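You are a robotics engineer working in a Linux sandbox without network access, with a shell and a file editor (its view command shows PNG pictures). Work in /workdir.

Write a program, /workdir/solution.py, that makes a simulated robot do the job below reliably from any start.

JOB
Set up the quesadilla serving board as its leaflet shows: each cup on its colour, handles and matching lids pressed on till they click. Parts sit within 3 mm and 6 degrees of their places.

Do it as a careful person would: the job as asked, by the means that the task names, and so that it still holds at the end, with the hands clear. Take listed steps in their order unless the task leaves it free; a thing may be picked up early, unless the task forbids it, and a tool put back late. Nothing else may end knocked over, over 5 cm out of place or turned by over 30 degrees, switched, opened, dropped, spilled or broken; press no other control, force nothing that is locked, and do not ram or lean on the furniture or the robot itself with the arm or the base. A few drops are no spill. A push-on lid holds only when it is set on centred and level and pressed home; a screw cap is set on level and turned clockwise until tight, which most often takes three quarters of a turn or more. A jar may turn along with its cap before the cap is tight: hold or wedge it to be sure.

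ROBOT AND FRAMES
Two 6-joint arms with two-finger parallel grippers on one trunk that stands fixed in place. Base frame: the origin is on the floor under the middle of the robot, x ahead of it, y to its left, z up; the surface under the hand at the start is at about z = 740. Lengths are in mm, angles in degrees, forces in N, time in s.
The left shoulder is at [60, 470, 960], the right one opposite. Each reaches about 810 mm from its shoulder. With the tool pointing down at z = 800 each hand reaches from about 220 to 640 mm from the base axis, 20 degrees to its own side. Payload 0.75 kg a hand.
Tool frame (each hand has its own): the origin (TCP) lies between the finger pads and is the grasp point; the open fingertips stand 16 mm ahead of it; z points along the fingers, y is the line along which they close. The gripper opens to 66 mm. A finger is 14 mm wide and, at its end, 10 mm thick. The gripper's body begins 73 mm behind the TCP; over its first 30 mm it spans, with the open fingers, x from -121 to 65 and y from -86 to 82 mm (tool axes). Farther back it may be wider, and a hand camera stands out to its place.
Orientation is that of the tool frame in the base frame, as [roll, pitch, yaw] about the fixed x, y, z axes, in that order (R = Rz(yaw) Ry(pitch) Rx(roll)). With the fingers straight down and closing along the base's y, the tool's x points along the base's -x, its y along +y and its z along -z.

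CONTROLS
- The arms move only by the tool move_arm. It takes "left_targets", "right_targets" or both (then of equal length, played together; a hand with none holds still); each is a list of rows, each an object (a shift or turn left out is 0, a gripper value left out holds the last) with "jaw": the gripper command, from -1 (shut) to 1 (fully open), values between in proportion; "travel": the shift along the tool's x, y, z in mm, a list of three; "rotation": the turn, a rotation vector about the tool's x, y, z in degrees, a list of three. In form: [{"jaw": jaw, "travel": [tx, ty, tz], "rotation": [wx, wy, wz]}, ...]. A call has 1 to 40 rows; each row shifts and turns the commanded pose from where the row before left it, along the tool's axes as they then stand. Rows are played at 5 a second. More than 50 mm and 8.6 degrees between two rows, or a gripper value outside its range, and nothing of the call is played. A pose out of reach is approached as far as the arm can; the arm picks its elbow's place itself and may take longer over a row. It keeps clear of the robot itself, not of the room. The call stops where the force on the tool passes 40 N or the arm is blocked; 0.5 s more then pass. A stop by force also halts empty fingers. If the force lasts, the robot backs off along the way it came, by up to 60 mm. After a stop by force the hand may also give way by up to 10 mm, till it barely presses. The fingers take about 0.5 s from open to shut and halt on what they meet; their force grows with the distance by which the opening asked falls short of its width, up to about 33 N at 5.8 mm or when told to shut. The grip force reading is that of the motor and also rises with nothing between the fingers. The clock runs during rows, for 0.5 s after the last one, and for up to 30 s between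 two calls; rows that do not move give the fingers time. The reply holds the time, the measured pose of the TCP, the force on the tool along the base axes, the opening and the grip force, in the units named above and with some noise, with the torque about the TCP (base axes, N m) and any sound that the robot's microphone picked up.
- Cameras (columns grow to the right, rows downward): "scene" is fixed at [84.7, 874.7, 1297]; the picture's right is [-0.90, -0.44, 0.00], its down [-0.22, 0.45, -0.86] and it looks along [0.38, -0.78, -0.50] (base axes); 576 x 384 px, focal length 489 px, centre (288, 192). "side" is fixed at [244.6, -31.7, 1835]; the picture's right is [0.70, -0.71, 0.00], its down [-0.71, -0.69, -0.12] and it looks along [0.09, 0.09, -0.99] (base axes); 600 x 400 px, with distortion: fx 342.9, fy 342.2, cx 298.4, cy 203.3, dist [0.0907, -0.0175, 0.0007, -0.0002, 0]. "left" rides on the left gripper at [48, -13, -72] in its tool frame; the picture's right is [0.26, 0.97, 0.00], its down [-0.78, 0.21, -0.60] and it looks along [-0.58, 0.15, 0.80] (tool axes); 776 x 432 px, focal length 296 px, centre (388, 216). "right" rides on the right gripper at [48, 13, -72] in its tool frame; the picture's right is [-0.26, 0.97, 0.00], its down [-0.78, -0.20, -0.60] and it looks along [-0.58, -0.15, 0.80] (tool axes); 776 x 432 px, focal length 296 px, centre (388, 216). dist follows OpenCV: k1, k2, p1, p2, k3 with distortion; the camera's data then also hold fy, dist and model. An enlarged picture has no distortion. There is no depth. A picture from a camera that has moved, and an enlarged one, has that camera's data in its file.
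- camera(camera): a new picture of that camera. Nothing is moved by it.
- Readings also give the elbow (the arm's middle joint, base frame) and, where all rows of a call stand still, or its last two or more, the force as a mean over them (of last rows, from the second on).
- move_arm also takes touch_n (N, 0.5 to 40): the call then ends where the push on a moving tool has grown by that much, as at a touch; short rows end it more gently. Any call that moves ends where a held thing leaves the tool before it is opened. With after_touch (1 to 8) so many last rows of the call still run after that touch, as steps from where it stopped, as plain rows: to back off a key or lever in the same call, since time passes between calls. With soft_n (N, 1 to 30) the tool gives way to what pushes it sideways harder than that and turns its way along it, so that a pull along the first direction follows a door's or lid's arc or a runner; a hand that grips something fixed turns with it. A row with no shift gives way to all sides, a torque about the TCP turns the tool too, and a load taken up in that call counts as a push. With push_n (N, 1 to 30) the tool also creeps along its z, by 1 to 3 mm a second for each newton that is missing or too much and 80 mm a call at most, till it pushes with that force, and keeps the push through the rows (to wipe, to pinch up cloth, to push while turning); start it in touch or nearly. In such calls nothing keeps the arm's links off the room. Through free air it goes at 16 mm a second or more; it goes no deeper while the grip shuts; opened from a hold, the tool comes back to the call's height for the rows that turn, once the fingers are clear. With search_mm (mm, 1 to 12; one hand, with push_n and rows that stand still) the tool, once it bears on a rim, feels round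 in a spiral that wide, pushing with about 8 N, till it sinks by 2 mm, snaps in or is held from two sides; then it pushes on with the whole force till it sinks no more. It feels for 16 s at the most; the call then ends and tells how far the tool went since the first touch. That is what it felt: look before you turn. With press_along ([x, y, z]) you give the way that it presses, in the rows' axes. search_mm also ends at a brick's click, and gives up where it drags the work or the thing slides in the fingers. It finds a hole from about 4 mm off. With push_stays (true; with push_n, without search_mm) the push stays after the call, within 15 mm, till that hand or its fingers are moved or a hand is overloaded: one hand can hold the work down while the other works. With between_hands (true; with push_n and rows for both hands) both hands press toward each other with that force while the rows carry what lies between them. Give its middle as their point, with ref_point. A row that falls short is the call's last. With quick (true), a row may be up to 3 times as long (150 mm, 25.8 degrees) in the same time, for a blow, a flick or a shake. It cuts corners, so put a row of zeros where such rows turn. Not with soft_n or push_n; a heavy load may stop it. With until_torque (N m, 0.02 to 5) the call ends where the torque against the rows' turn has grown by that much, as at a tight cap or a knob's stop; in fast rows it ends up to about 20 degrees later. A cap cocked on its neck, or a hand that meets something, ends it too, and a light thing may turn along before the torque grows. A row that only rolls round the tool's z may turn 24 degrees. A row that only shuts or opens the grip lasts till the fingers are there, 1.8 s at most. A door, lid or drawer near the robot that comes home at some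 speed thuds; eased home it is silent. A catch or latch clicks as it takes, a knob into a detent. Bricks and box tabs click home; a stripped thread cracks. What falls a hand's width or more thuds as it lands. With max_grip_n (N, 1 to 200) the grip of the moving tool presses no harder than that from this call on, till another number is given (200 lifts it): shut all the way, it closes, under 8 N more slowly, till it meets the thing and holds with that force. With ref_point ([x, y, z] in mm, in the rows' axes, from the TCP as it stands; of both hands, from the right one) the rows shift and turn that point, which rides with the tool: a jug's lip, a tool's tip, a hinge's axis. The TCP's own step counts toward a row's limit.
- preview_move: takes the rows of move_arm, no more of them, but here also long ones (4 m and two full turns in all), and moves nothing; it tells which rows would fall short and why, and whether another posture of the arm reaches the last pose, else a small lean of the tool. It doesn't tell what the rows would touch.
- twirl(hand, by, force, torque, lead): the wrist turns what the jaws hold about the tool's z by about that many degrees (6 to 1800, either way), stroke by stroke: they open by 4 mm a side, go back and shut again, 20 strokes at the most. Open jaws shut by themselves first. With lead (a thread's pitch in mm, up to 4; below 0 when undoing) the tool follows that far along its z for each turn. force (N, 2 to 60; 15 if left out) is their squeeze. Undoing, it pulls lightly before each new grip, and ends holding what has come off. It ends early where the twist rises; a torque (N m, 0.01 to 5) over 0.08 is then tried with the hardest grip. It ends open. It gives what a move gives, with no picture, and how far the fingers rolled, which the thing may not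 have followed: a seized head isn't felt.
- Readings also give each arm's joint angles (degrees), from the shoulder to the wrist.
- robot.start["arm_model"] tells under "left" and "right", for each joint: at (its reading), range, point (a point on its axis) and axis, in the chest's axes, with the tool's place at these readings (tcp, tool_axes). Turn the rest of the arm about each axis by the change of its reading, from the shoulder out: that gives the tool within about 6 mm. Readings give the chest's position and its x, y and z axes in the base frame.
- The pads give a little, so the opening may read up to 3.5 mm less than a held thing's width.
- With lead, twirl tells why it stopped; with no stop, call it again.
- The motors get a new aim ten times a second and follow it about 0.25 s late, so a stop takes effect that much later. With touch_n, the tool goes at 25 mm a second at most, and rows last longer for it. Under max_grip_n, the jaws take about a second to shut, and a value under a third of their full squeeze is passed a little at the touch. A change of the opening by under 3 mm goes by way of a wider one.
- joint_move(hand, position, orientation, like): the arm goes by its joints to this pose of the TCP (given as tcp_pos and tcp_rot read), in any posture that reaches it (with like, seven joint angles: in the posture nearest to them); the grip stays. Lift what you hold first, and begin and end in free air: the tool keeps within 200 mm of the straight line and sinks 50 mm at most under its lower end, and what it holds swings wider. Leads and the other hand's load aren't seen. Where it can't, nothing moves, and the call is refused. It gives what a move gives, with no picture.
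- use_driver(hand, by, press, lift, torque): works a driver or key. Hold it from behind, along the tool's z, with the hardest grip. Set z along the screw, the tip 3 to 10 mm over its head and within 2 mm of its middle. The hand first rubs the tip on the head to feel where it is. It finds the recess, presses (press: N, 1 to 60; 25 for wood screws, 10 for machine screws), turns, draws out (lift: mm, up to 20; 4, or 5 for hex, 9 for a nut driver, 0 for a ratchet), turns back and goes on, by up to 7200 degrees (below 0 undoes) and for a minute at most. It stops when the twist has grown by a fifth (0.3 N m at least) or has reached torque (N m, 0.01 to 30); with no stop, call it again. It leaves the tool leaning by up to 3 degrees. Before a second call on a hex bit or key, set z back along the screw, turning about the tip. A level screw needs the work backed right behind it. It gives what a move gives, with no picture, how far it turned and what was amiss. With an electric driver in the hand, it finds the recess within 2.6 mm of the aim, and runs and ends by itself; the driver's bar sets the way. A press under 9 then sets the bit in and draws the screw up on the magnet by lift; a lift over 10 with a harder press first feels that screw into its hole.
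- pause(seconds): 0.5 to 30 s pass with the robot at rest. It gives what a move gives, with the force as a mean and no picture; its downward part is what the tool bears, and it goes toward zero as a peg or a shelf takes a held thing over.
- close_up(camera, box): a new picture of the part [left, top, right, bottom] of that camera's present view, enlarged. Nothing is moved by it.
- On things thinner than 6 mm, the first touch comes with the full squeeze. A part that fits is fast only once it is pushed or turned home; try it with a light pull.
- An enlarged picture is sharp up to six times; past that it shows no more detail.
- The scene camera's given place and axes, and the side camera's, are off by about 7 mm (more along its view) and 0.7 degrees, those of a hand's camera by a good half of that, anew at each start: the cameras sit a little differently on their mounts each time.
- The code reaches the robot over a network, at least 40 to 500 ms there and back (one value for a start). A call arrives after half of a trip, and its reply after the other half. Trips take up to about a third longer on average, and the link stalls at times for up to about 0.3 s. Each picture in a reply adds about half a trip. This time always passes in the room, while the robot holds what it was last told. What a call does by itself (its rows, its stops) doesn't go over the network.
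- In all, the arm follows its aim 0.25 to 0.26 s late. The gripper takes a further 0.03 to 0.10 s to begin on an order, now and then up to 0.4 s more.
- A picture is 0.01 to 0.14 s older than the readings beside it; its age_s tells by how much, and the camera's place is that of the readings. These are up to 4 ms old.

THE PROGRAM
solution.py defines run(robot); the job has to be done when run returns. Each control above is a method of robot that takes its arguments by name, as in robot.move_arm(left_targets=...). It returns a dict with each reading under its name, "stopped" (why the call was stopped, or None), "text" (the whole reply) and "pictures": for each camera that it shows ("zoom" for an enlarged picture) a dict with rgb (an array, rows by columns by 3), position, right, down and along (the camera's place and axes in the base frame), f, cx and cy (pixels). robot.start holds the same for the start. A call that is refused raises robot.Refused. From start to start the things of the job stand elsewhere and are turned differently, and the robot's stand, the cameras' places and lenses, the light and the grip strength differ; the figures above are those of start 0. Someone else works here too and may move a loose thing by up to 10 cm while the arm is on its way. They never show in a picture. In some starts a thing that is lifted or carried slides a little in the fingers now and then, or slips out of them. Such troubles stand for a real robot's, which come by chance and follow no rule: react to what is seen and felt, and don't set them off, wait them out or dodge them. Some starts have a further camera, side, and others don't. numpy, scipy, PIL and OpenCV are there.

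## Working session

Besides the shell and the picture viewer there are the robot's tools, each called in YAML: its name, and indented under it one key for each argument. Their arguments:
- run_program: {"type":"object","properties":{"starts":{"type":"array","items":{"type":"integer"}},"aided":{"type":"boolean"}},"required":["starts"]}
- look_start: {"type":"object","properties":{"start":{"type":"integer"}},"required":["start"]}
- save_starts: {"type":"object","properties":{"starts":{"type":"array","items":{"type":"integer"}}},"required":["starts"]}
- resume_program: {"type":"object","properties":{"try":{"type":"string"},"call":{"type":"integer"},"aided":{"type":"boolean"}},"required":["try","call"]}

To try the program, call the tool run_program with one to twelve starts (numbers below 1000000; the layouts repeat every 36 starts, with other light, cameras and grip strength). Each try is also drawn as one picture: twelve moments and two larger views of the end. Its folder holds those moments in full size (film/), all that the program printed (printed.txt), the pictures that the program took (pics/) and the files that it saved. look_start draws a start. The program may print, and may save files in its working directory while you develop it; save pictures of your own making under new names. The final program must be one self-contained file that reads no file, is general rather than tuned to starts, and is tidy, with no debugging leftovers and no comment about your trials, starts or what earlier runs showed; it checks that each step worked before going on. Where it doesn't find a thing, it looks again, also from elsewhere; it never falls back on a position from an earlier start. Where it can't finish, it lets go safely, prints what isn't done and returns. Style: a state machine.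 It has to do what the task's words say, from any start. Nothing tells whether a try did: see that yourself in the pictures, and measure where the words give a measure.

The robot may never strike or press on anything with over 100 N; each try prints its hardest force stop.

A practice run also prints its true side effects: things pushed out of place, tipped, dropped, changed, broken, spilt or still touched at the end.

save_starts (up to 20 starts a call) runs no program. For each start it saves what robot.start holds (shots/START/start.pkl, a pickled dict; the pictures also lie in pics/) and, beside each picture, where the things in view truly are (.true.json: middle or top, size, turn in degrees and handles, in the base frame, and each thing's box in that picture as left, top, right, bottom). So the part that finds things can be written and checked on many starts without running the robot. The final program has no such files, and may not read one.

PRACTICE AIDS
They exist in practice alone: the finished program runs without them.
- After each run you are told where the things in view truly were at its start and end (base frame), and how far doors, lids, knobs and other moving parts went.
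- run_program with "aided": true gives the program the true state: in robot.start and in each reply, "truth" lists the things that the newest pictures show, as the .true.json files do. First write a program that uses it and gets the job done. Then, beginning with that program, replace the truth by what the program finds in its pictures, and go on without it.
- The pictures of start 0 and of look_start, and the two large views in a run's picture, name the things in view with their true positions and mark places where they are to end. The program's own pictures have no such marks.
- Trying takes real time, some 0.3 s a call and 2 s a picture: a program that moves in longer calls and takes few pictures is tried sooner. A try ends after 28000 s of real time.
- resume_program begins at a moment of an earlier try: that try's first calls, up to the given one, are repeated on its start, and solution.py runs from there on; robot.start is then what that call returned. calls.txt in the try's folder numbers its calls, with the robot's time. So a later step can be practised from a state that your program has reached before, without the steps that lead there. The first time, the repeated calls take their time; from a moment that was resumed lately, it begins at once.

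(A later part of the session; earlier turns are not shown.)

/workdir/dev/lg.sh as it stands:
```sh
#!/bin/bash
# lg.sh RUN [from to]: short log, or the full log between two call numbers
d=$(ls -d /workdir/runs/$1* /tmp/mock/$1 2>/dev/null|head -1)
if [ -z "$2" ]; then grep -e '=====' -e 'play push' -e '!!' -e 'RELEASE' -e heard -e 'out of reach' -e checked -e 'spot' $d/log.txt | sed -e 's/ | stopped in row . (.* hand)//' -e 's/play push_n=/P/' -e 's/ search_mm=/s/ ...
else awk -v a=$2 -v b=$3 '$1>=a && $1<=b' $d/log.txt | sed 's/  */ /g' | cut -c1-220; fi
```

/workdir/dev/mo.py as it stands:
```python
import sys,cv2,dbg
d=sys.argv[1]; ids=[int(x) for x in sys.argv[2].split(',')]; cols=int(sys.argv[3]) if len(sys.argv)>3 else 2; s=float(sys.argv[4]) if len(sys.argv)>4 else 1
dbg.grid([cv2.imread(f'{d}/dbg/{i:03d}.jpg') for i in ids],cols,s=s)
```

```bash
cd /workdir/dev; ./lg.sh 2_0 667 681 | cut -c1-130; python mo.py /tmp/mock/2_0 $(grep -E '^(673|681|598) fit' /tmp/mock/2_0/log.txt | awk '{print $3}' | tr '\n' ',' | sed 's/,$//' | cut -d, -f1,2,3,4,5,7) 2 .8
```

```text
667 move l 16 [ 340.0 500.0 1030.0] err [-1.5 0.5 -1.0] 0.2 Fz 0 op 66.0 
668 move r 1 [ 340.6 -500.1 1030.2] err [ 0.9 -1.1 10.7] 1.9 Fz 0 op 66.0 
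670 move r 12 [ 414.1 -210.5 910.0] err [1.1 0.7 2.1] 0.5 Fz 0 op 66.0 
671 fit 246 board sup 0.76 seen 356 share 0.45 d [ 0.4 -0.1 0.3 -0.0 0.0 0.1] at [381.2 -93.7 764.3]
672 move r 7 [ 365.7 -210.5 902.2] err [-0.1 0.6 0.5] 0.4 Fz 0 op 66.0 
673 fit 247 board sup 0.80 seen 348 share 0.45 d [-0.1 0.1 0.0 -0.0 0.0 -0.0] at [381.3 -93.6 764.0]
673 fit 248 spoon sup 0.00 seen 0 share 0.00 d [0.0 0.0 0.0 0.0 0.0 0.0] at [ 321.9 -200.6 750.0]
673 !! A spoon has not stayed where it was put.
673 fit 249 spoon sup 0.87 seen 122 share 0.85 d [ 0.2 -0.1 -0.1 0.1 -0.2 -0.2] at [ 385.1 -198.3 749.8]
673 fit 250 spoon sup 0.88 seen 162 share 0.78 d [ 0.4 -0.0 -0.0 -0.1 -0.4 0.0] at [ 447.9 -195.9 749.9]
673 checked spoon LOST -
673 checked spoon [ 0.2 -0.1 -0.2 0.4 0.2 -0.5] ok
673 checked spoon [ 0.4 0.0 -0.0 0.1 0.3 -0.1] ok
673 -- SEARCH
674 move r 6 [ 306.7 -212.4 989.2] err [-1.1 -0.3 -0.9] 0.1 Fz 0 op 66.0 
676 move r 16 [ 336.1 -213.6 989.2] err [ 0.3 -0.1 0.7] 0.5 Fz 0 op 66.0 
677 spot spoon 
677 -- CHECK
678 move r 17 [408.6 -47.3 906.5] err [-2.0 -0.7 -2.5] 0.3 Fz 0 op 66.0 
679 fit 251 board sup 0.81 seen 577 share 0.72 d [-0.1 0.0 0.1 0.0 -0.0 -0.0] at [381.4 -93.4 764.1]
680 move r 7 [360.3 -47.3 898.7] err [-0.1 0.6 1.5] 0.3 Fz 0 op 66.0 
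681 fit 252 board sup 0.82 seen 557 share 0.71 d [ 0.0 -0.0 0.1 0.0 -0.0 -0.0] at [381.4 -93.4 764.1]
681 fit 253 quesadilla sup 0.94 seen 153 share 0.37 d [-0.1 -0.0 -0.0 -0.1 -0.0 -0.0] at [378.1 4.7 764.0]
681 fit 254 quesadilla sup 0.97 seen 227 share 0.63 d [ 0.1 0.0 -0.0 -0.0 -0.0 -0.0] at [380.0 -24.4 764.0]
681 fit 255 quesadilla sup 0.90 seen 277 share 0.72 d [ 0.0 0.0 -0.1 0.2 -0.0 0.1] at [380.4 -83.2 764.0]
681 checked quesadilla [-0.0 0.7 -0.1 -0.0 -0.0 0.2] ok
681 checked quesadilla [ 1.0 0.5 -0.1 0.1 0.0 0.2] ok
681 checked quesadilla [-0.6 -0.3 -0.1 0.1 0.0 0.4] ok
681 -- SEARCH
```

View /tmp/m.png

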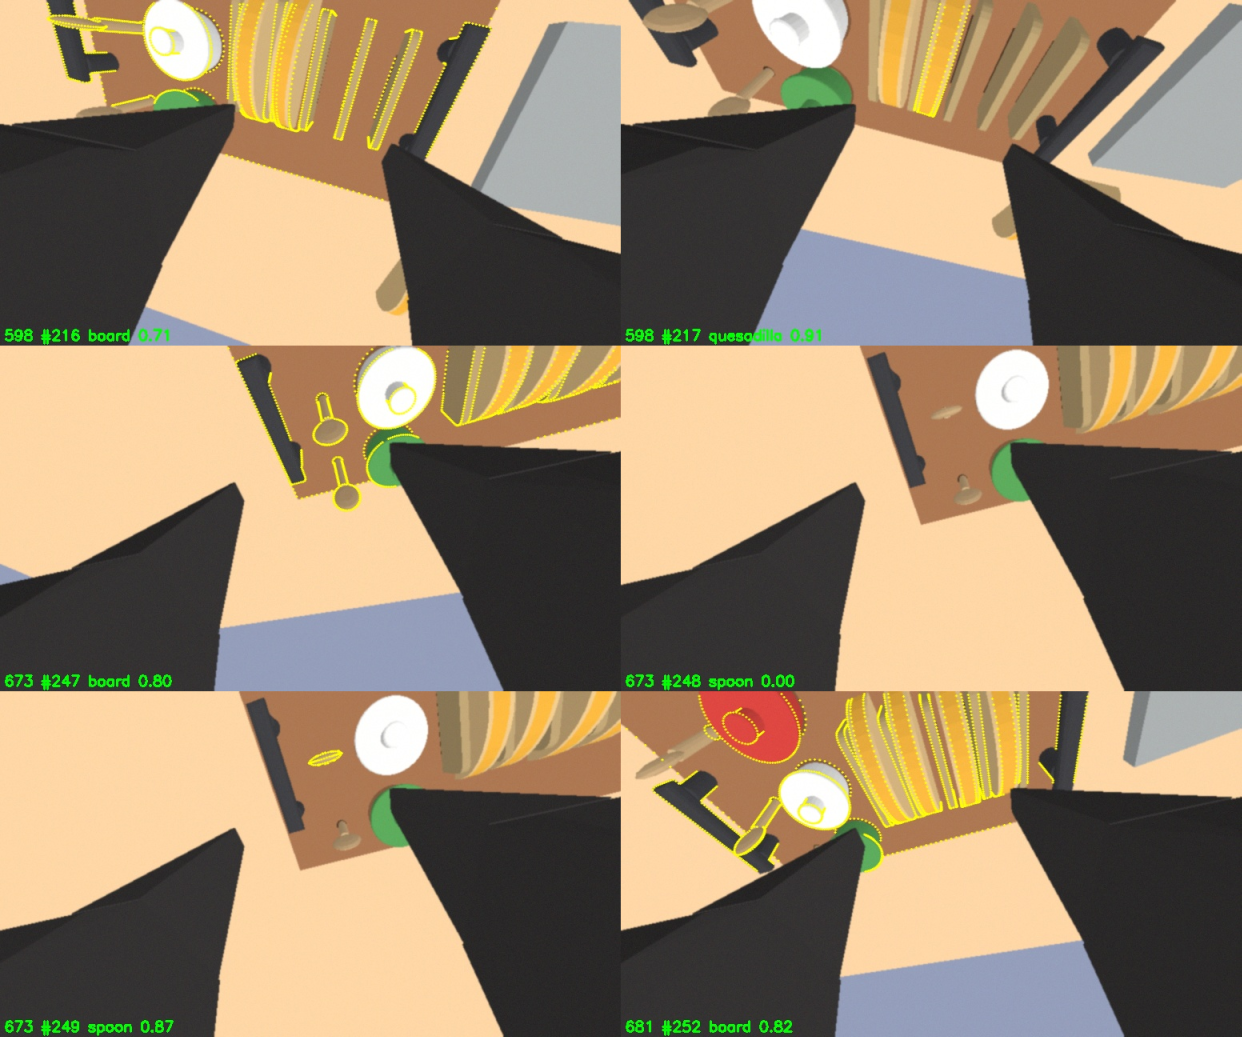

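```bash
cd /workdir/dev; wc -l p*_*.py; cat p1_geom.py p2_shapes.py
```

```text
  452 p1_geom.py
  148 p2_shapes.py
  205 p3_seeing.py
  223 p4_arm.py
  115 p5_plan.py
   84 p6_world.py
  493 p7_job.py
 1720 total
import collections
import enum
import functools
import re

import cv2
import numpy as np
from scipy.optimize import least_squares
from scipy.spatial import ConvexHull
from scipy.spatial.transform import Rotation

# ---------------------------------------------------------------- geometry (mm, degrees)

RAD = np.pi / 180
GRAIN = 0.75
UP = np.array([0.0, 0.0, 1.0])
DOWN = np.diag([-1.0, 1.0, -1.0])


def rot(vector):
    return Rotation.from_rotvec(np.asarray(vector, float) * RAD).as_matrix()


def rotvec(R):
    return Rotation.from_matrix(R[..., :3, :3]).as_rotvec() / RAD


def turn(axis, angle):
    """The 4x4 turn about coordinate axis 0, 1 or 2."""
    T, c, s = np.eye(4), np.cos(angle * RAD), np.sin(angle * RAD)
    i, j = (axis + 1) % 3, (axis + 2) % 3
    T[i, i], T[i, j], T[j, i], T[j, j] = c, -s, s, c
    return T


def pose(R=None, p=(0, 0, 0)):
    T = np.eye(4)
    if R is not None:
        T[:3, :3] = R
    T[:3, 3] = p
    return T


def shift(x=0.0, y=0.0, z=0.0):
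    return pose(None, (x, y, z))


def flat(x, y, z, yaw=0.0):
    return shift(x, y, z) @ turn(2, yaw)


def inv(T):
    return pose(T[:3, :3].T, -T[:3, :3].T @ T[:3, 3])


def apply(T, points):
    return np.asarray(points, float) @ T[:3, :3].T + T[:3, 3]


def nudge(T, d):
    """T shifted by d[:3] and turned by d[3:], both in its own axes."""
    return T @ pose(rot(d[3:]), d[:3])


def offset(A, B):
    """The nudge that takes A to B."""
    D = inv(A) @ B
    return np.r_[D[:3, 3], rotvec(D)]


def yaw_of(T):
    return np.arctan2(T[1, 0], T[0, 0]) / RAD


def lean_of(T):
    return np.arccos(np.clip(T[2, 2], -1, 1)) / RAD


def norm(v):
    return float(np.linalg.norm(v))


def apart(A, B):
    return norm((A - B)[:2, 3])


def unit(v):
    return v / (np.linalg.norm(v, axis=-1, keepdims=True) + 1e-12)


# ---------------------------------------------------------------- arm kinematics

HANDS = ("left", "right")
SIDE = {"left": 1, "right": -1}
SHOULDER = {hand: np.array([60.0, 470.0 * SIDE[hand], 960.0]) for hand in HANDS}
UPPER_ARM, FOREARM, HAND_LENGTH = 305.85, 300.0, 199.7
REACH = 597.0


def forward(hand, q):
    T = pose(None, SHOULDER[hand]) @ turn(2, q[0]) @ turn(1, q[1]) @ shift(UPPER_ARM)
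    T = T @ turn(1, q[2]) @ shift(FOREARM) @ turn(0, q[3]) @ turn(1, q[4]) @ turn(0, q[5])
    return T @ shift(HAND_LENGTH) @ turn(1, 90)


def wrist(hand, T):
    """The wrist's centre, seen from the shoulder."""
    return T[..., :3, 3] - HAND_LENGTH * T[..., :3, 2] - SHOULDER[hand]


def inverse(hand, T):
    w = wrist(hand, T)
    cos = np.clip((w @ w - UPPER_ARM ** 2 - FOREARM ** 2) / (2 * UPPER_ARM * FOREARM), -1, 1)
    elbow = np.arccos(cos)
    pitch = -np.arctan2(w[2], norm(w[:2])) - np.arctan2(FOREARM * np.sin(elbow), UPPER_ARM + FOREARM * cos)
    q = np.array([np.arctan2(w[1], w[0]), pitch, elbow]) / RAD
    M = (turn(2, q[0]) @ turn(1, q[1] + q[2])).T @ pose(T[:3, :3]) @ turn(1, -90)
    rest = [np.arctan2(M[1, 0], -M[2, 0]), np.arccos(np.clip(M[0, 0], -1, 1)), np.arctan2(M[0, 1], M[0, 2])]
    return np.r_[q, np.array(rest) / RAD]


def nominal_mount(hand):
    """The hand camera's frame (right, down, along) in the tool frame, before calibration."""
    s = SIDE[hand]
    U, _, V = np.linalg.svd([[0.256 * s, -0.7757, -0.5768], [0.9667, 0.2054 * s, 0.1528 * s], [0, -0.5966, 0.8024]])
    return pose(U @ V, (48.2, -12.8 * s, -72.6))


# ---------------------------------------------------------------- shapes

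class Solid:
    """A convex piece: its corners, its planes, and samples along its edges."""

    def __init__(self, points, step=2.0, drawn=True):
        points = np.asarray(points, float)
        hull = ConvexHull(points)
        self.corners = points[hull.vertices]
        self.planes = np.unique(hull.equations.round(4), axis=0)
        self.centre = (self.corners.min(0) + self.corners.max(0)) / 2
        self.radius = np.linalg.norm(self.corners - self.centre, axis=1).max()
        rows = []
        for i, facet in enumerate(hull.simplices if drawn else []):
            for k, j in enumerate(hull.neighbors[i]):
                n1, n2 = hull.equations[i, :3], hull.equations[j, :3]
                if j > i and n1 @ n2 < 0.9995:
                    a, b = points[np.delete(facet, k)]
                    count = max(1, round(norm(b - a) / step))
                    rows += [np.r_[a + (b - a) * (m + 0.5) / count, unit(b - a), n1, n2, norm(b - a) / count / step]
                             for m in range(count)]
        self.edges = np.array(rows).reshape(-1, 13)
        self.struts = points[np.vstack([hull.simplices[:, :2], hull.simplices[:, 1:], hull.simplices[:, ::2]])]

    def depth(self, points):
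        """How far each point lies outside (negative: inside), by the nearest plane."""
        return (points @ self.planes[:, :3].T + self.planes[:, 3]).max(1)

    def hides(self, eye, points, margin):
        """Which points are hidden from the eye by this piece, grown by the margin."""
        rays = points - eye
        along = np.clip(rays @ (self.centre - eye) / (rays * rays).sum(1), 0, 1)
        near = np.linalg.norm(eye + along[:, None] * rays - self.centre, axis=1) < self.radius + margin + 1
        if near.any():
            start = self.planes[:, :3] @ eye + self.planes[:, 3] - margin
            slope = rays[near] @ self.planes[:, :3].T
            t = -start / np.where(np.abs(slope) < 1e-9, 1e-9, slope)
            enter = np.where(slope < 0, t, 0).max(1)
            near[near] = enter < np.where(slope >= 0, t, 1).min(1).clip(None, 1)
        return near


def box(x0, x1, y0, y1, z0, z1):
    return np.array([(x, y, z) for x in (x0, x1) for y in (y0, y1) for z in (z0, z1)], float)


def ring(radius, count):
    a = np.arange(count) * 2 * np.pi / count
    return np.c_[radius * np.cos(a), radius * np.sin(a), 0 * a]


def lathe(profile, sides=32, x=0.0, y=0.0):
    a = np.arange(sides) * 2 * np.pi / sides
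    grow = 2 / (1 + np.cos(np.pi / sides))
    return np.vstack([np.c_[x + r * grow * np.cos(a), y + r * grow * np.sin(a), z + 0 * a] for r, z in profile])


def slab(outline, thickness):
    """An outline in the x-z plane, thickened along y."""
    return np.array([(x, y, z) for x, z in outline for y in (-thickness / 2, thickness / 2)], float)


def loop(points, step, contrast=(0, 0, 0), weight=1.0, trim=0.0):
    """Marks along a closed outline on a level face: place, tangent, inward way, contrast, weight."""
    points, rows = np.asarray(points, float), []
    for a, b in zip(points, np.roll(points, -1, 0)):
        length, t = norm(b - a), unit(b - a)
        count = max(1, round((length - 2 * trim) / step))
        rows += [np.r_[a + t * (trim + (length - 2 * trim) * (m + 0.5) / count), t, np.cross(UP, t), contrast, weight]
                 for m in range(count)]
    return np.array(rows)


def circle(x, y, z, r, step, contrast=(0, 0, 0), weight=1.0):
    sides = max(8, round(2 * np.pi * r / step))
    a = np.arange(sides) * 2 * np.pi / sides
    r = r / np.cos(np.pi / sides)
    return loop(np.c_[x + r * np.cos(a), y + r * np.sin(a), z + 0 * a], 1e3, contrast, weight)


class Shape:
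    """Convex pieces with drawn marks on them. The contrast of an edge is the way in which the
    colour features change when going inward across it; all zero if that isn't known."""

    def __init__(self, solids, marks=(), contrast=(0, 0, 0), crease=0.5):
        self.solids, self.contrast, self.crease = solids, np.array(contrast, float), crease
        self.marks = np.vstack(marks) if len(marks) else np.zeros((0, 13))
        self.corners = np.vstack([s.corners for s in solids])

    def skin(self):
        """Points on the surface, about 3 mm apart along the edges."""
        points = np.vstack([np.linspace(a, b, 2 + int(norm(b - a) / 3)) for s in self.solids for a, b in s.struts])
        return points[np.unique(np.floor(points / 3), axis=0, return_index=True)[1]]

    def hides(self, eye, points, margin):
        hidden = np.zeros(len(points), bool)
        for solid in self.solids:
            hidden |= solid.hides(eye, points, margin)
        return hidden

    def seen_marks(self, eye):
        marks = self.marks[self.marks[:, 2] < eye[2]]
        return marks[~self.hides(eye, marks[:, :3], -0.3)]

    def outline(self, eye):
        """All edge samples that can be seen from the eye, in the form of marks."""
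        found = [self.seen_marks(eye)]
        for solid in self.solids:
            E = solid.edges
            front1, front2 = (((eye - E[:, :3]) * E[:, k:k + 3]).sum(1) > 0 for k in (6, 9))
            rim = front1 != front2
            keep = rim | (front1 & front2 & ((E[:, 6:9] * E[:, 9:12]).sum(1) < 0.6) & (self.crease > 0))
            E, rim = E[keep], rim[keep]
            seen, backed = np.ones(len(E), bool), np.zeros(len(E), bool)
            beyond = E[:, :3] + 100 * unit(E[:, :3] - eye)
            for other in self.solids:
                if other is not solid and len(E):
                    seen &= ~other.hides(eye, E[:, :3], 0.2)
                    backed |= other.hides(eye, beyond, 0.0)
            free = rim & ~backed
            marks = np.c_[E[:, :6], -(E[:, 6:9] + E[:, 9:12]), free[:, None] * self.contrast,
                          E[:, 12] * np.where(free, 1.0, self.crease)]
            found.append(marks[seen & (marks[:, 12] > 0)])
        return np.vstack(found)


class Group:
    """Shapes that stand fixed to each other, each with its pose in the group's frame. The first counts most."""

    def __init__(self, members):
        self.members = members
        self.corners = np.vstack([apply(T, shape.corners) for shape, T in members])

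    def outline(self, eye):
        found = []
        for i, (shape, T) in enumerate(self.members):
            marks = shape.outline(apply(inv(T), eye))
            marks = np.c_[apply(T, marks[:, :3]), marks[:, 3:6] @ T[:3, :3].T, marks[:, 6:9] @ T[:3, :3].T, marks[:, 9:]]
            found.append(np.c_[marks[:, :12], marks[:, 12] * (0.4 if i else 1), np.full(len(marks), i)])
        marks = np.vstack(found)
        for i, (shape, T) in enumerate(self.members):
            back = inv(T)
            marks = marks[~shape.hides(apply(back, eye), apply(back, marks[:, :3]), 0.3) | (marks[:, 13] == i)]
        return marks[:, :13]


# ---------------------------------------------------------------- pictures and model fitting

def camera_frame(picture):
    U, _, V = np.linalg.svd(np.array([picture["right"], picture["down"], picture["along"]]).T)
    return pose(U @ V, picture["position"])


class View:
    """A picture with its camera frame and its colour features (brightness, redness, yellowness)."""

    def __init__(self, picture, frame, blockers=()):
        self.frame, self.blockers = frame, list(blockers)
        self.f, self.centre = picture["f"], np.array([picture["cx"], picture["cy"]]) - 0.5
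        rgb = picture["rgb"].astype(np.float32)
        self.size = np.array(rgb.shape[1::-1])
        self.rgb = rgb / max(np.percentile(rgb[::4, ::4].mean(2), 88), 8.0)
        log = np.log(self.rgb + 0.06)
        light = 2 * np.sqrt(self.rgb @ np.float32([0.3, 0.59, 0.11]) + 0.01)
        self.features = np.dstack([light, 0.7 * (log[..., 0] - log[..., 1]), 0.7 * (log[..., 1] - log[..., 2])])
        self.blurred, self.classes = {}, {}

    @property
    def eye(self):
        return self.frame[:3, 3]

    def smooth(self, sigma):
        sigma = round(sigma * 5) / 5
        if sigma not in self.blurred:
            self.blurred[sigma] = cv2.GaussianBlur(self.features, (0, 0), sigma)
        return self.blurred[sigma]

    def free(self):
        """The pixels that no blocker covers."""
        mask = np.ones(self.size[::-1], np.uint8)
        for shape, T in self.blockers:
            for solid in shape.solids:
                corners = apply(T, solid.corners)
                if ((corners - self.eye) @ self.frame[:3, 2]).max() > 0:
                    hull = cv2.convexHull(self.project(corners).clip(-3e4, 3e4).astype(np.int32))
                    cv2.fillConvexPoly(mask, hull, 0)
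        return cv2.erode(mask, np.ones((7, 7)))

    def project(self, points):
        X = apply(inv(self.frame), points)
        return self.centre + self.f * X[..., :2] / np.maximum(X[..., 2:], 1.0)

    def cast(self, pixels, z):
        """Where the rays through the pixels meet the level plane at height z."""
        pixels = np.asarray(pixels, float)
        rays = np.c_[(pixels - self.centre) / self.f, np.ones(len(pixels))] @ self.frame[:3, :3].T
        return self.eye + rays * ((z - self.eye[2]) / np.minimum(rays[:, 2], -1e-3))[:, None]

    def sees(self, points, blockers=(), margin=1.5):
        uv = self.project(points)
        seen = ((uv > 3) & (uv < self.size - 4)).all(1) & ((points - self.eye) @ self.frame[:3, 2] > 15)
        for shape, T in self.blockers + list(blockers):
            if seen.any():
                back = inv(T)
                seen[seen] = ~shape.hides(apply(back, self.eye), apply(back, points[seen]), margin)
        return seen

    def sample(self, pixels, sigma=0.6):
        return cv2.remap(self.smooth(sigma), np.atleast_3d(pixels).astype(np.float32), None, cv2.INTER_LINEAR,
                         borderMode=cv2.BORDER_REPLICATE)


class Edges:
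    """The edges that a shape at a pose should show in a view, and how they move when it is nudged.
    They are measured in grains: pixels, or more than that where a pixel is finer than the shapes are true."""

    def __init__(self, view, shape, T, blockers):
        marks = shape.outline(apply(inv(T), view.eye))
        self.total = marks[:, 12].sum()
        marks = marks[view.sees(apply(T, marks[:, :3]), blockers)]
        self.view, self.marks, self.contrast = view, marks, marks[:, 9:12]
        M = inv(view.frame) @ T
        X, R = apply(M, marks[:, :3]), M[:3, :3]
        self.uv = view.centre + view.f * X[:, :2] / X[:, 2:]
        tangent = marks[:, 3:6] @ R.T
        tangent = tangent[:, :2] - X[:, :2] / X[:, 2:] * tangent[:, 2:]
        self.weight = marks[:, 12] * np.clip(1.5 * np.linalg.norm(tangent, axis=1), 0, 1)
        self.tangent = unit(tangent)
        normal = self.tangent[:, ::-1] * (1, -1)
        slope = np.c_[normal, -(normal * X[:, :2]).sum(1) / X[:, 2]] * (view.f / X[:, 2:]) @ R
        inward = np.where((slope * marks[:, 6:9]).sum(1) < 0, -1.0, 1.0)[:, None]
        grain = np.clip(GRAIN * view.f / X[:, 2:], 1, 2.4)
        self.normal, slope = normal * inward * grain, slope * inward / grain
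        self.tangent, self.blur = self.tangent * grain, 0.6 * np.median(grain) if len(X) else 0.6
        self.jacobian = np.c_[slope, np.cross(marks[:, :3], slope) * RAD]

    def responses(self, half, step):
        """Edge strength along each sample's normal, at 2 * half + 1 places."""
        k = np.arange(-half - 1, half + 2) * step
        line = self.uv[:, None] + k[None, :, None] * self.normal[:, None]
        along = 1.3 * step * self.tangent[:, None]
        values = sum(self.view.sample(line + s * along, self.blur * step) for s in (-1, 0, 1)) / 3
        change = (values[:, 2:] - values[:, :-2]) / 2
        strength = np.linalg.norm(change, axis=2)
        signed = (change * self.contrast[:, None]).sum(2)
        known = self.contrast.any(1)[:, None]
        inside = ((line > 0) & (line < self.view.size - 1)).all(2)[:, 1:-1]
        return np.where(known, np.sqrt(np.clip(signed, 0, None) * strength), strength) * inside


class Fit:
    """A fitted pose with its support (share of the seen edges found) and its information matrix."""

    def __init__(self, T, support=0.0, seen=0.0, share=0.0, information=None):
        self.T, self.support, self.seen, self.share = T, support, seen, share
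        self.information = np.zeros((6, 6)) if information is None else information


def search(edges, spread, start, rng):
    """The best nudge (in standard deviations) over whole response profiles, by cross-entropy search."""
    moves = np.hstack([e.jacobian.T for e in edges]).T @ spread
    step = float(np.clip(np.percentile(np.linalg.norm(moves, axis=1), 80) / 8, 1.0, 6.0))
    half = 30
    table = np.vstack([e.responses(half, step) for e in edges])
    table = table / (table + 0.04)
    table = (table - table.mean(1, keepdims=True)) * np.concatenate([e.weight for e in edges])[:, None]
    table[:, [0, -1]] = 0
    pick = rng.permutation(len(table))[:350]
    table, moves = table[pick].astype(np.float32), (moves[pick] / step).astype(np.float32)
    rows = np.arange(len(table)) * table.shape[1]
    scale = np.abs(table).max(1).sum() + 1e-6

    def score(z):
        index = np.clip(z.astype(np.float32) @ moves.T + (half + 0.5), 0, 2 * half).astype(np.int32)
        return table.ravel()[index + rows].sum(1) / scale - 0.006 * ((z + start) ** 2).sum(1)

    n = spread.shape[1]
    z = np.vstack([np.zeros(n), rng.normal(size=(4000, n)) * rng.choice([0.4, 0.9, 1.4], (4000, 1)) - start])
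    for width in (0.35, 0.2, 0.12, 0.07, 0.04):
        elite = z[np.argsort(-score(z))[:24]]
        z = np.vstack([elite, np.repeat(elite, 30, 0) + rng.normal(size=(720, n)) * width])
    return z[np.argmax(score(z))], step


def track(views, shape, T, sigma, blockers=(), coarse=True):
    """Fits a shape to one or more views. sigma holds the prior's standard deviations of a nudge
    of T, or is a matrix whose columns are such nudges."""
    sigma = np.asarray(sigma, float)
    spread = np.diag(sigma)[:, sigma > 0] if sigma.ndim == 1 else sigma
    z, rng, step = np.zeros(spread.shape[1]), np.random.default_rng(0), 1.0

    def edges_now():
        found = [Edges(view, shape, nudge(T, spread @ z), blockers) for view in views]
        return [e for e in found if len(e.uv)]

    for narrow in (1.0, 0.35) if coarse else ():
        edges = edges_now()
        if sum(len(e.uv) for e in edges) < 8:
            return Fit(T)
        dz, step = search(edges, spread * narrow, z * (narrow == 1), rng)
        z = z + dz * narrow
    for half, step in ((4, min(max(step, 1.5), 3.0)), (4, 1.0), (3, 1.0)):
        edges = edges_now()
        if sum(len(e.uv) for e in edges) < 8:
            return Fit(T)
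        table = np.vstack([e.responses(half, step) for e in edges])
        rows = np.arange(len(table))
        peak = (table * np.exp(-0.5 * (np.arange(-half, half + 1) / half) ** 2))[:, 1:-1].argmax(1) + 1
        a, b, c = table[rows, peak - 1], table[rows, peak], table[rows, peak + 1]
        found = (peak - half + np.clip((a - c) / (2 * (a - 2 * b + c) - 1e-9), -1, 1)) * step
        weight = np.concatenate([e.weight for e in edges])
        quality = b ** 2 / (b ** 2 + 0.02 ** 2) * (b > 0.9 * np.maximum(a, c))
        J = np.vstack([e.jacobian for e in edges])
        A, dz = J @ spread, 0 * z
        for _ in range(6):
            agree = quality / (1 + ((found - A @ dz) / (0.45 * half * step)) ** 2) ** 2
            w = weight * agree * min(1.0, 60 / weight.sum())
            dz = np.linalg.solve(A.T @ (A * w[:, None]) + np.eye(len(z)), A.T @ (w * found) - z)
        z = z + dz
    seen = sum(e.marks[:, 12].sum() for e in edges)
    return Fit(nudge(T, spread @ z), float(weight @ agree / weight.sum()), float(weight.sum()),
               float(seen / sum(e.total for e in edges)), J.T @ (J * w[:, None]))


# ---------------------------------------------------------------- the things of the job

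TABLE_Z, BOARD_Z = 740.0, 764.0
SLOTS = [-112.0 + 29 * k for k in range(5)]
WELL_U, HOLE_U, PEG_U, PEG_V = 54.0, 105.0, 143.0, 36.0
LANES = {"red": -63.0, "white": 0.0, "green": 63.0}
DARKER = (-1, 0, 0)
TINT = {"red": (0, 1, 0), "white": (0.7, -0.5, -0.5), "green": (0, -1, 0)}


def rectangle(x0, x1, y0, y1, z=0.0):
    return [(x0, y0, z), (x1, y0, z), (x1, y1, z), (x0, y1, z)]


class BoardShape(Shape):
    """The board, with its origin in the middle of its top and x toward the wells."""

    def __init__(self):
        marks = [loop(rectangle(u - 3.6, u + 3.6, -25.6, 25.6), 3, DARKER, trim=1) for u in SLOTS]
        for colour, v in LANES.items():
            marks += [circle(WELL_U, v, -9.6, 14, 3, TINT[colour]), circle(WELL_U, v, 0, 24, 4, DARKER, 0.4),
                      circle(HOLE_U, v, 0, 4.8, 2, DARKER)]
        marks.append(loop(rectangle(-160, 160, -100, 100), 6, DARKER, 0.5, trim=2))
        super().__init__([Solid(box(-160, 160, -100, 100, -24, 0), drawn=False)], marks)

    def seen_marks(self, eye):
        place, inward = self.marks[:, :3], self.marks[:, 6:9]
        at_top = place + (eye - place) * (place[:, 2:] / (place[:, 2:] - eye[2]))
        sunk = (place[:, 2] < 0) & (np.linalg.norm((at_top - place - 14 * inward)[:, :2], axis=1) > 22.5)
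        facing = ((eye - place) * inward).sum(1) < 0
        near_side = (self.marks[:, 12] == 0.5) & facing
        return self.marks[~(sunk | near_side)]


def cup_shape(colour):
    wall, rim = lathe([(20.2, 0), (23.4, 18), (25.2, 31.8)]), lathe([(26, 31.8), (26, 32.7), (25.1, 33.6)])
    return Shape([Solid(wall, drawn=False), Solid(rim)], [circle(0, 0, 33.6, 22.8, 2, weight=0.7)], TINT[colour], 0.8)


def lid_shape(colour):
    return Shape([Solid(lathe([(26.7, 5), (26.7, 8.1), (26, 8.8)])), Solid(lathe([(7.4, 8.8), (7.4, 21.6)], 16), 1.5),
                  Solid(lathe([(8.3, 21.6), (8.3, 23.5), (7.3, 24.5)], 16), 1.5)], contrast=TINT[colour], crease=0.3)


def rounded(x, z, radius, count=5):
    """A quarter circle that rounds the corner at (x, z)."""
    return [(x - radius + radius * np.cos(a), z - radius + radius * np.sin(a)) for a in np.linspace(0, np.pi / 2, count)]


def handle_shape():
    bar = np.vstack([box(-49.7 + 6.9 - y, 49.7 - 6.9 + y, -y, y, 32.3 - z, 32.3 + z) for y, z in rounded(6.9, 5.8, 3.5, 3)])
    posts = [Solid(lathe([(7.9, 0), (7.9, 26.5)], 16, x)) for x in (-PEG_V, PEG_V)]
    return Shape([Solid(bar)] + posts, contrast=DARKER, crease=0)


def divider_shape():
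    plate = [(side * x, z) for side in (1, -1) for x, z in rounded(41, 45.8, 8) + [(41, 12)]]
    return Shape([Solid(slab(plate, 5.8)), Solid(box(-25, 25, -2.9, 2.9, 0, 12))], crease=0.7)


def spoon_shape():
    bowl = [slab(ring(k, 20)[:, :2] * (11.5, 16.2) + (0, 68), 6.5 * np.sqrt(1 - k * k)) for k in (1, 0.85, 0.5)]
    return Shape([Solid(lathe([(3.9, 0), (3.9, 55.5)], 12), 1.5), Solid(np.vstack(bowl), 1.5)], crease=0.1)


def quesadilla_shape():
    arc = ring(1, 32)[:17, :2] * (50.8, 49.2)
    filling = [np.r_[a[0] + t * (b - a)[0], side * 4.8, a[1] + t * (b - a)[1], np.insert(unit(b - a), 1, 0), 0, -side, 0, 0, 0, 1, 1]
               for side in (1, -1) for a, b in zip(arc, arc[1:]) for t in (1 / 6, 3 / 6, 5 / 6)]
    return Shape([Solid(slab(arc, 15))], [np.array(filling)], crease=0)


FINGER_WEDGE = np.array([(x, y, 16.0) for x in (8.2, -1.7) for y in (0.1, 1.95)]
                        + [(x, y, -36.4) for x in (18.65, -20.7) for y in (5.4, 25.0)])
FINGER_ROOT = np.array([(x, y, z) for x, z, y0, y1 in ((18, -36, 5, 25), (-21, -36, 5, 25), (25, -46, 6, 30),
                                                       (28, -58, 6, 32), (25, -75, 6, 34), (-32, -60, 6, 32),
                                                       (-32, -75, 6, 34)) for y in (y0, y1)], float)
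FINGERTIP = np.array([3.3, 0.0, 16.0])
FINGER = [Solid(FINGER_WEDGE), Solid(FINGER_ROOT)]
HAND_BODY = [Solid(box(*sides), drawn=False) for sides in ((-122, -30, -28, 28, -140, -92), (-32, 32, -86, 86, -115, -73),
                                                           (30, 66, -32, 32, -105, -68), (-45, 45, -45, 45, -230, -110))]


@functools.lru_cache(maxsize=None)
def fingers(opening, drawn=False):
    return Shape([Solid((piece + (0, opening / 2, 0)) * (1, side, 1), 1.0, drawn and piece is FINGER_WEDGE)
                  for side in (1, -1) for piece in (FINGER_WEDGE, FINGER_ROOT)], contrast=DARKER, crease=0)


class Kind:
    """A sort of part. Its origin is the middle of its foot, and x is its long axis. It is gripped across y
    at grip_z, where it is so wide, with the jaws open by spare more; it enters its seat by depth."""

    def __init__(self, name, shape, colour=None, width=0.0, grip_z=0.0, spare=0.0, squeeze=0.0, depth=0.0, round_=False):
        self.name, self.shape, self.colour, self.round = name, shape, colour, round_
        self.title, self.clicks = f"{colour} {name}" if round_ else name, name in ("handle", "lid")
        self.width, self.grip_z, self.spare, self.squeeze, self.depth = width, grip_z, spare, squeeze, depth
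        self.height = shape.corners[:, 2].max()
        self.turns = range(0, 360, 15) if round_ else (0, 180)


BOARD = Kind("board", BoardShape())
RACK = Kind("rack", Shape([Solid(box(-72.4, 72.4, -96.5, 48.7, 0, 18))], crease=0.7), "grey")
HANDLE = Kind("handle", handle_shape(), "black", 14, 33, 18, 200, 10)
DIVIDER = Kind("divider", divider_shape(), None, 6, 35, 12, 200, 12)
SPOON = Kind("spoon", spoon_shape(), None, 7, 46, 14, 200, 14)
QUESADILLA = Kind("quesadilla", quesadilla_shape(), "orange", 15, 44, 10, 15, 34)
CUPS = {c: Kind("cup", cup_shape(c), c, 52, 29, 14, 20, 9, True) for c in LANES}
LIDS = {c: Kind("lid", lid_shape(c), c, 16, 19, 18, 200, 5, True) for c in LANES}
RACK_SEATS = ([(DIVIDER, flat(30 * k - 60, 0, 6, 90)) for k in range(5)]
              + [(SPOON, flat(50 * k - 50, -80, 4)) for k in range(3)])
LEAFLET_STEPS = [
    [(HANDLE, flat(u, 0, 0, 90)) for u in (-PEG_U, PEG_U)],
    [(DIVIDER, flat(u, 0, -12, 90)) for u in SLOTS],
    [(CUPS[c], flat(WELL_U, v, -9)) for c, v in LANES.items()],
    [(LIDS[c], flat(WELL_U, v, 19.5)) for c, v in LANES.items()],
    [(SPOON, flat(HOLE_U, v, -14)) for v in LANES.values()],
    [(QUESADILLA, flat(u + 14.5, 0, 0, 90)) for u in SLOTS[:4]],
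]


class Thing:
    """Something in the room. If it stands in a carrier (the board, the rack or a hand), it moves with that."""

    def __init__(self, kind, local=None, carrier=None):
        self.kind, self.local, self.carrier = kind, local, carrier

    @property
    def located(self):
        return self.local is not None and (self.carrier is None or self.carrier.located)

    @property
    def T(self):
        return self.carrier.T @ self.local if self.carrier else self.local

    def put(self, T, carrier=None):
        self.carrier, self.local = carrier, inv(carrier.T) @ T if carrier else T


class Seat(Thing):
    """A place for a part, which it enters by depth. One that belongs to no step of the leaflet is a stop on the way."""

    def __init__(self, kind, local, carrier, depth=0.0, step=None):
        super().__init__(kind, local, carrier)
        self.depth, self.step = depth, step
        self.part, self.tries, self.correction = None, 0, 0.0
```

```bash
cd /workdir/dev; cat p3_seeing.py
```

```text
# ---------------------------------------------------------------- finding things

class Plan:
    """A level grid over a part of the table, onto which views are laid."""

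    def __init__(self, x0, x1, y0, y1, cell):
        self.cell, self.corner = cell, np.array([x0, y0], float)
        self.y, self.x = np.mgrid[y0:y1:cell, x0:x1:cell]

    def lay(self, view, image, z):
        """The image as it lies on the plane at height z, and where that plane is in sight."""
        points = np.stack([self.x, self.y, z + 0 * self.x], -1)
        pixels = view.project(points).astype(np.float32)
        ahead = (points - view.eye) @ view.frame[:3, 2] > 30
        free = cv2.remap(view.free, pixels, None, cv2.INTER_NEAREST, borderValue=0) * ahead
        return cv2.remap(image, pixels, None, cv2.INTER_LINEAR, borderMode=cv2.BORDER_REPLICATE), free.astype(np.float32)

    def correlate(self, maps, points, weights, yaw):
        """For each place of a turned pattern of points: the sum of the maps under them, with their weights."""
        cells = np.rint(apply(turn(2, yaw), points)[:, :2] / self.cell).astype(int)
        half = np.abs(cells).max()
        total = 0
        for image, weight in zip(maps, weights):
            kernel = np.zeros((2 * half + 1, 2 * half + 1), np.float32)
            np.add.at(kernel, (cells[:, 1] + half, cells[:, 0] + half), weight)
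            total = total + cv2.filter2D(image, -1, kernel, borderType=cv2.BORDER_CONSTANT)
        return total

    def peaks(self, scores, yaws, z, count, apart):
        """The best poses in a stack of score maps, one for each yaw."""
        scores = np.array(scores)
        best, found = scores.max(0), []
        for _ in range(count):
            row, column = np.unravel_index(best.argmax(), best.shape)
            x, y = self.x[row, column], self.y[row, column]
            found.append((float(best[row, column]), flat(x, y, z, yaws[scores[:, row, column].argmax()])))
            best[np.hypot(self.x - x, self.y - y) < apart] = -np.inf
        return found


def sweep_board(view, plan, yaws, marks):
    """Poses at which the board's marks match the slopes of brightness and redness in a view."""
    image, free = plan.lay(view, view.smooth(1.0), BOARD_Z - 2)
    image, free = cv2.GaussianBlur(image, (0, 0), 1.0), cv2.erode(free, np.ones((3, 3)))
    maps = []
    for channel in (0, 1):
        slope = [cv2.Sobel(image[..., channel], -1, *order) / 8 for order in ((1, 0), (0, 1))]
        maps += [s / (np.hypot(*slope) + 0.05) * free for s in slope]
    scores = []
    for yaw in yaws:
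        inward = apply(turn(2, yaw), marks[:, 6:9])
        weights = [inward[:, axis] * marks[:, 9 + channel] * marks[:, 12] for channel in (0, 1) for axis in (0, 1)]
        scores.append(plan.correlate(maps, marks[:, :3], weights, yaw) / marks[:, 12].sum())
    return plan.peaks(scores, yaws, BOARD_Z, 4, 20)


def about(frame, T, sigma):
    """Nudges of T that amount to nudges of another frame with the given standard deviations."""
    D = inv(frame) @ T
    R, p = D[:3, :3].T, D[:3, 3]
    swing = np.cross(np.eye(3), p).T * RAD
    return np.block([[R, R @ swing], [np.zeros((3, 3)), R]]) * np.asarray(sigma, float)


class Calibration:
    """What turns one arm's readings into true poses: joint offsets, a last small nudge, the camera's mount."""

    SPREAD = np.array([1.5, 1.5, 1.5, 2.5, 2.5, 2.5, 1.0, 1.0, 1.0, 0.3, 0.3, 0.3])

    def __init__(self, hand):
        self.hand, self.values, self.mount = hand, np.zeros(12), nominal_mount(hand)

    def true(self, reading, values=None):
        values = self.values if values is None else values
        return nudge(forward(self.hand, inverse(self.hand, reading) + values[:6]), values[6:])

    def reading(self, true):
        return forward(self.hand, inverse(self.hand, true @ inv(nudge(np.eye(4), self.values[6:]))) - self.values[:6])

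    def view(self, picture, hand_shape):
        reading = camera_frame(picture) @ inv(nominal_mount(self.hand))
        tool = self.true(reading)
        view = View(picture, tool @ self.mount, [(hand_shape, tool)])
        view.reading, view.tool = reading, tool
        return view

    def fit_mount(self, picture, opening):
        """Finds the camera's place on the hand from the fingers' outline."""
        nominal = nominal_mount(self.hand)
        fit = track([View(picture, nominal)], fingers(opening, True), np.eye(4), [4, 3, 4, 0.35, 0.35, 0.35])
        if fit.support > 0.65:
            self.mount = inv(fit.T) @ nominal
        return fit.support > 0.65


class Sighting:
    """The board's pose in a hand's tool frame, at a reading of that arm."""

    def __init__(self, calibration, view, fit):
        self.calibration, self.reading, self.board = calibration, view.reading, inv(view.tool) @ fit.T
        noise = about(view.tool, fit.T, [0.4, 0.4, 0.4, 0.12, 0.12, 0.12])
        covariance = np.linalg.inv(fit.information + 1e-4 * np.eye(6)) + noise @ noise.T
        self.whiten = np.linalg.cholesky(np.linalg.inv(covariance)).T


def calibrate(calibrations, sightings, board):
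    """Adjusts both arms and the board's place to all sightings; returns the board and each sighting's misfit."""
    def misfits(x):
        placed = flat(x[0], x[1], BOARD_Z, x[2])
        values = {c: x[3 + 12 * i:15 + 12 * i] for i, c in enumerate(calibrations)}
        return np.array([s.whiten @ offset(s.calibration.true(s.reading, values[s.calibration]) @ s.board, placed)
                         for s in sightings])

    spread = np.tile(Calibration.SPREAD, len(calibrations))
    start = np.concatenate([[board[0, 3], board[1, 3], yaw_of(board)]] + [c.values for c in calibrations])
    x = least_squares(lambda x: np.r_[misfits(x).ravel(), x[3:] / spread], start, xtol=1e-5, ftol=1e-5).x
    for i, calibration in enumerate(calibrations):
        calibration.values = x[3 + 12 * i:15 + 12 * i]
    return flat(x[0], x[1], BOARD_Z, x[2]), np.sqrt((misfits(x) ** 2).mean(1))


def ramp(value, zero, one):
    return np.clip((value - zero) / (one - zero), 0, 1)


def colours(view):
    """How well each pixel fits each of the things' colours, judged against the table's colour in that view."""
    if not view.classes:
        features = view.smooth(0.8)
        laid, free = Plan(280, 720, -520, 480, 6.0).lay(view, features, TABLE_Z)
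        sample = laid[free > 0]
        if len(sample) > 100:
            sample = sample[(sample[:, 2] > 0.09) & (np.abs(sample[:, 1] - 0.13) < 0.14)
                            & (sample[:, 0] > 0.8 * np.percentile(sample[:, 0], 85))]
        table = np.median(sample, 0) if len(sample) > 60 else np.array([1.9, 0.14, 0.2])
        light, red, yellow = (features[..., 0] / table[0]) ** 2, features[..., 1] - table[1], features[..., 2] - table[2]
        pale = ramp(yellow / table[2], -0.25, -0.55) * ramp(red, 0.08, 0.02) * ramp(red, -0.32, -0.24)
        view.classes = {
            "red": ramp(red, 0.3, 0.45) * ramp(yellow, 0.25, 0.1),
            "green": ramp(red, -0.14, -0.26) * ramp(yellow, -0.1, 0.02),
            "white": pale * ramp(light, 0.5, 0.75) * ramp(yellow, -0.42, -0.32),
            "grey": pale * ramp(light, 1.15, 0.95) * ramp(light, 0.2, 0.3) * ramp(red, -0.03, -0.09),
            "black": ramp(light, 0.45, 0.3) * ramp(np.abs(red + 0.08), 0.2, 0.12) * ramp(yellow, 0.02, -0.06),
            "orange": ramp(yellow / table[2], 0.6, 1.5) * ramp(red, -0.12, -0.04) * ramp(light, 0.25, 0.45),
        }
    return view.classes


def patch(x0, x1, y0, y1, step=4.0):
    return np.array([(x, y, 0) for x in np.arange(x0, x1 + 0.1, step) for y in np.arange(y0, y1 + 0.1, step)])


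def bar(x0, x1, y):
    """Points along both sides of a part, from x0 to x1 on either end."""
    return np.array([(x * sx, y * sy, 0) for x in np.arange(x0, x1 + 0.1, 3) for sx in (1, -1) for sy in (1, -1)])


DISC = np.vstack([ring(6, 6), ring(13, 12), ring(20, 18)])
# For each sort of thing: the yaws to try, and level layers (height, points with its colour, points without).
PATTERNS = {
    "cup": ((0,), [(28, DISC, ring(35, 30))]),
    "lid": ((0,), [(9, DISC, ring(33, 30))]),
    "handle": (range(0, 180, 8), [(35, bar(0, 45, 2), np.vstack([bar(0, 45, 17), bar(60, 66, 2)]))]),
    "quesadilla": (range(0, 180, 8), [(50, bar(0, 20, 1.5), bar(0, 20, 13)), (40, bar(28, 38, 1.5), bar(28, 38, 13)),
                                      (24, bar(44, 50, 1.5), bar(60, 66, 1.5))]),
    "rack": (range(0, 360, 6), [(18, np.vstack([patch(-66, 66, -92, -48), bar(66, 69, 0), bar(66, 69, 20)]),
                                 np.vstack([patch(-70, 70, -108, -104), patch(80, 84, -95, 45), patch(-84, -80, -95, 45),
                                            patch(-70, 70, 56, 60)]))]),
}


def mosaic(views, plan, colour, z):
    """How well the colour fits each cell of a level plane, by the views that see it best."""
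    total, weight = 0, 1e-3
    for view in views:
        image, free = plan.lay(view, colours(view)[colour].astype(np.float32), z)
        height = view.eye[2] - z
        distance = np.sqrt((plan.x - view.eye[0]) ** 2 + (plan.y - view.eye[1]) ** 2 + height ** 2)
        quality = free * (height / distance) ** 4 * (300 / distance) ** 2
        total, weight = total + image * quality, weight + quality
    return (total / weight).astype(np.float32)


def sweep_colour(views, plan, kind, count, floor=TABLE_Z):
    """The poses at which a thing's colour pattern fits best, with their scores."""
    yaws, layers = PATTERNS[kind.name]
    scores = 0
    for z, inside, outside in layers:
        image = mosaic(views, plan, kind.colour, floor + z)
        weights = np.r_[np.full(len(inside), 1 / len(inside)), np.full(len(outside), -1 / len(outside))] / len(layers)
        scores = scores + np.array([plan.correlate([image], np.vstack([inside, outside]), [weights], yaw) for yaw in yaws])
    return plan.peaks(scores, yaws, floor, count, 20)


def best_views(views, shape, T, count, blockers=()):
    """The views that show most of a shape, most closely and from above."""
    points = apply(T, shape.corners[::max(1, len(shape.corners) // 24)])

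    def worth(view):
        ray = view.eye - points.mean(0)
        return view.sees(points, blockers).mean() ** 3 * (ray[2] / norm(ray)) / max(norm(ray), 150)
    ranked = sorted(((worth(view), i) for i, view in enumerate(views)), reverse=True)[:count]
    return [views[i] for value, i in ranked if value > 0.25 * ranked[0][0] and value > 1e-4]
```

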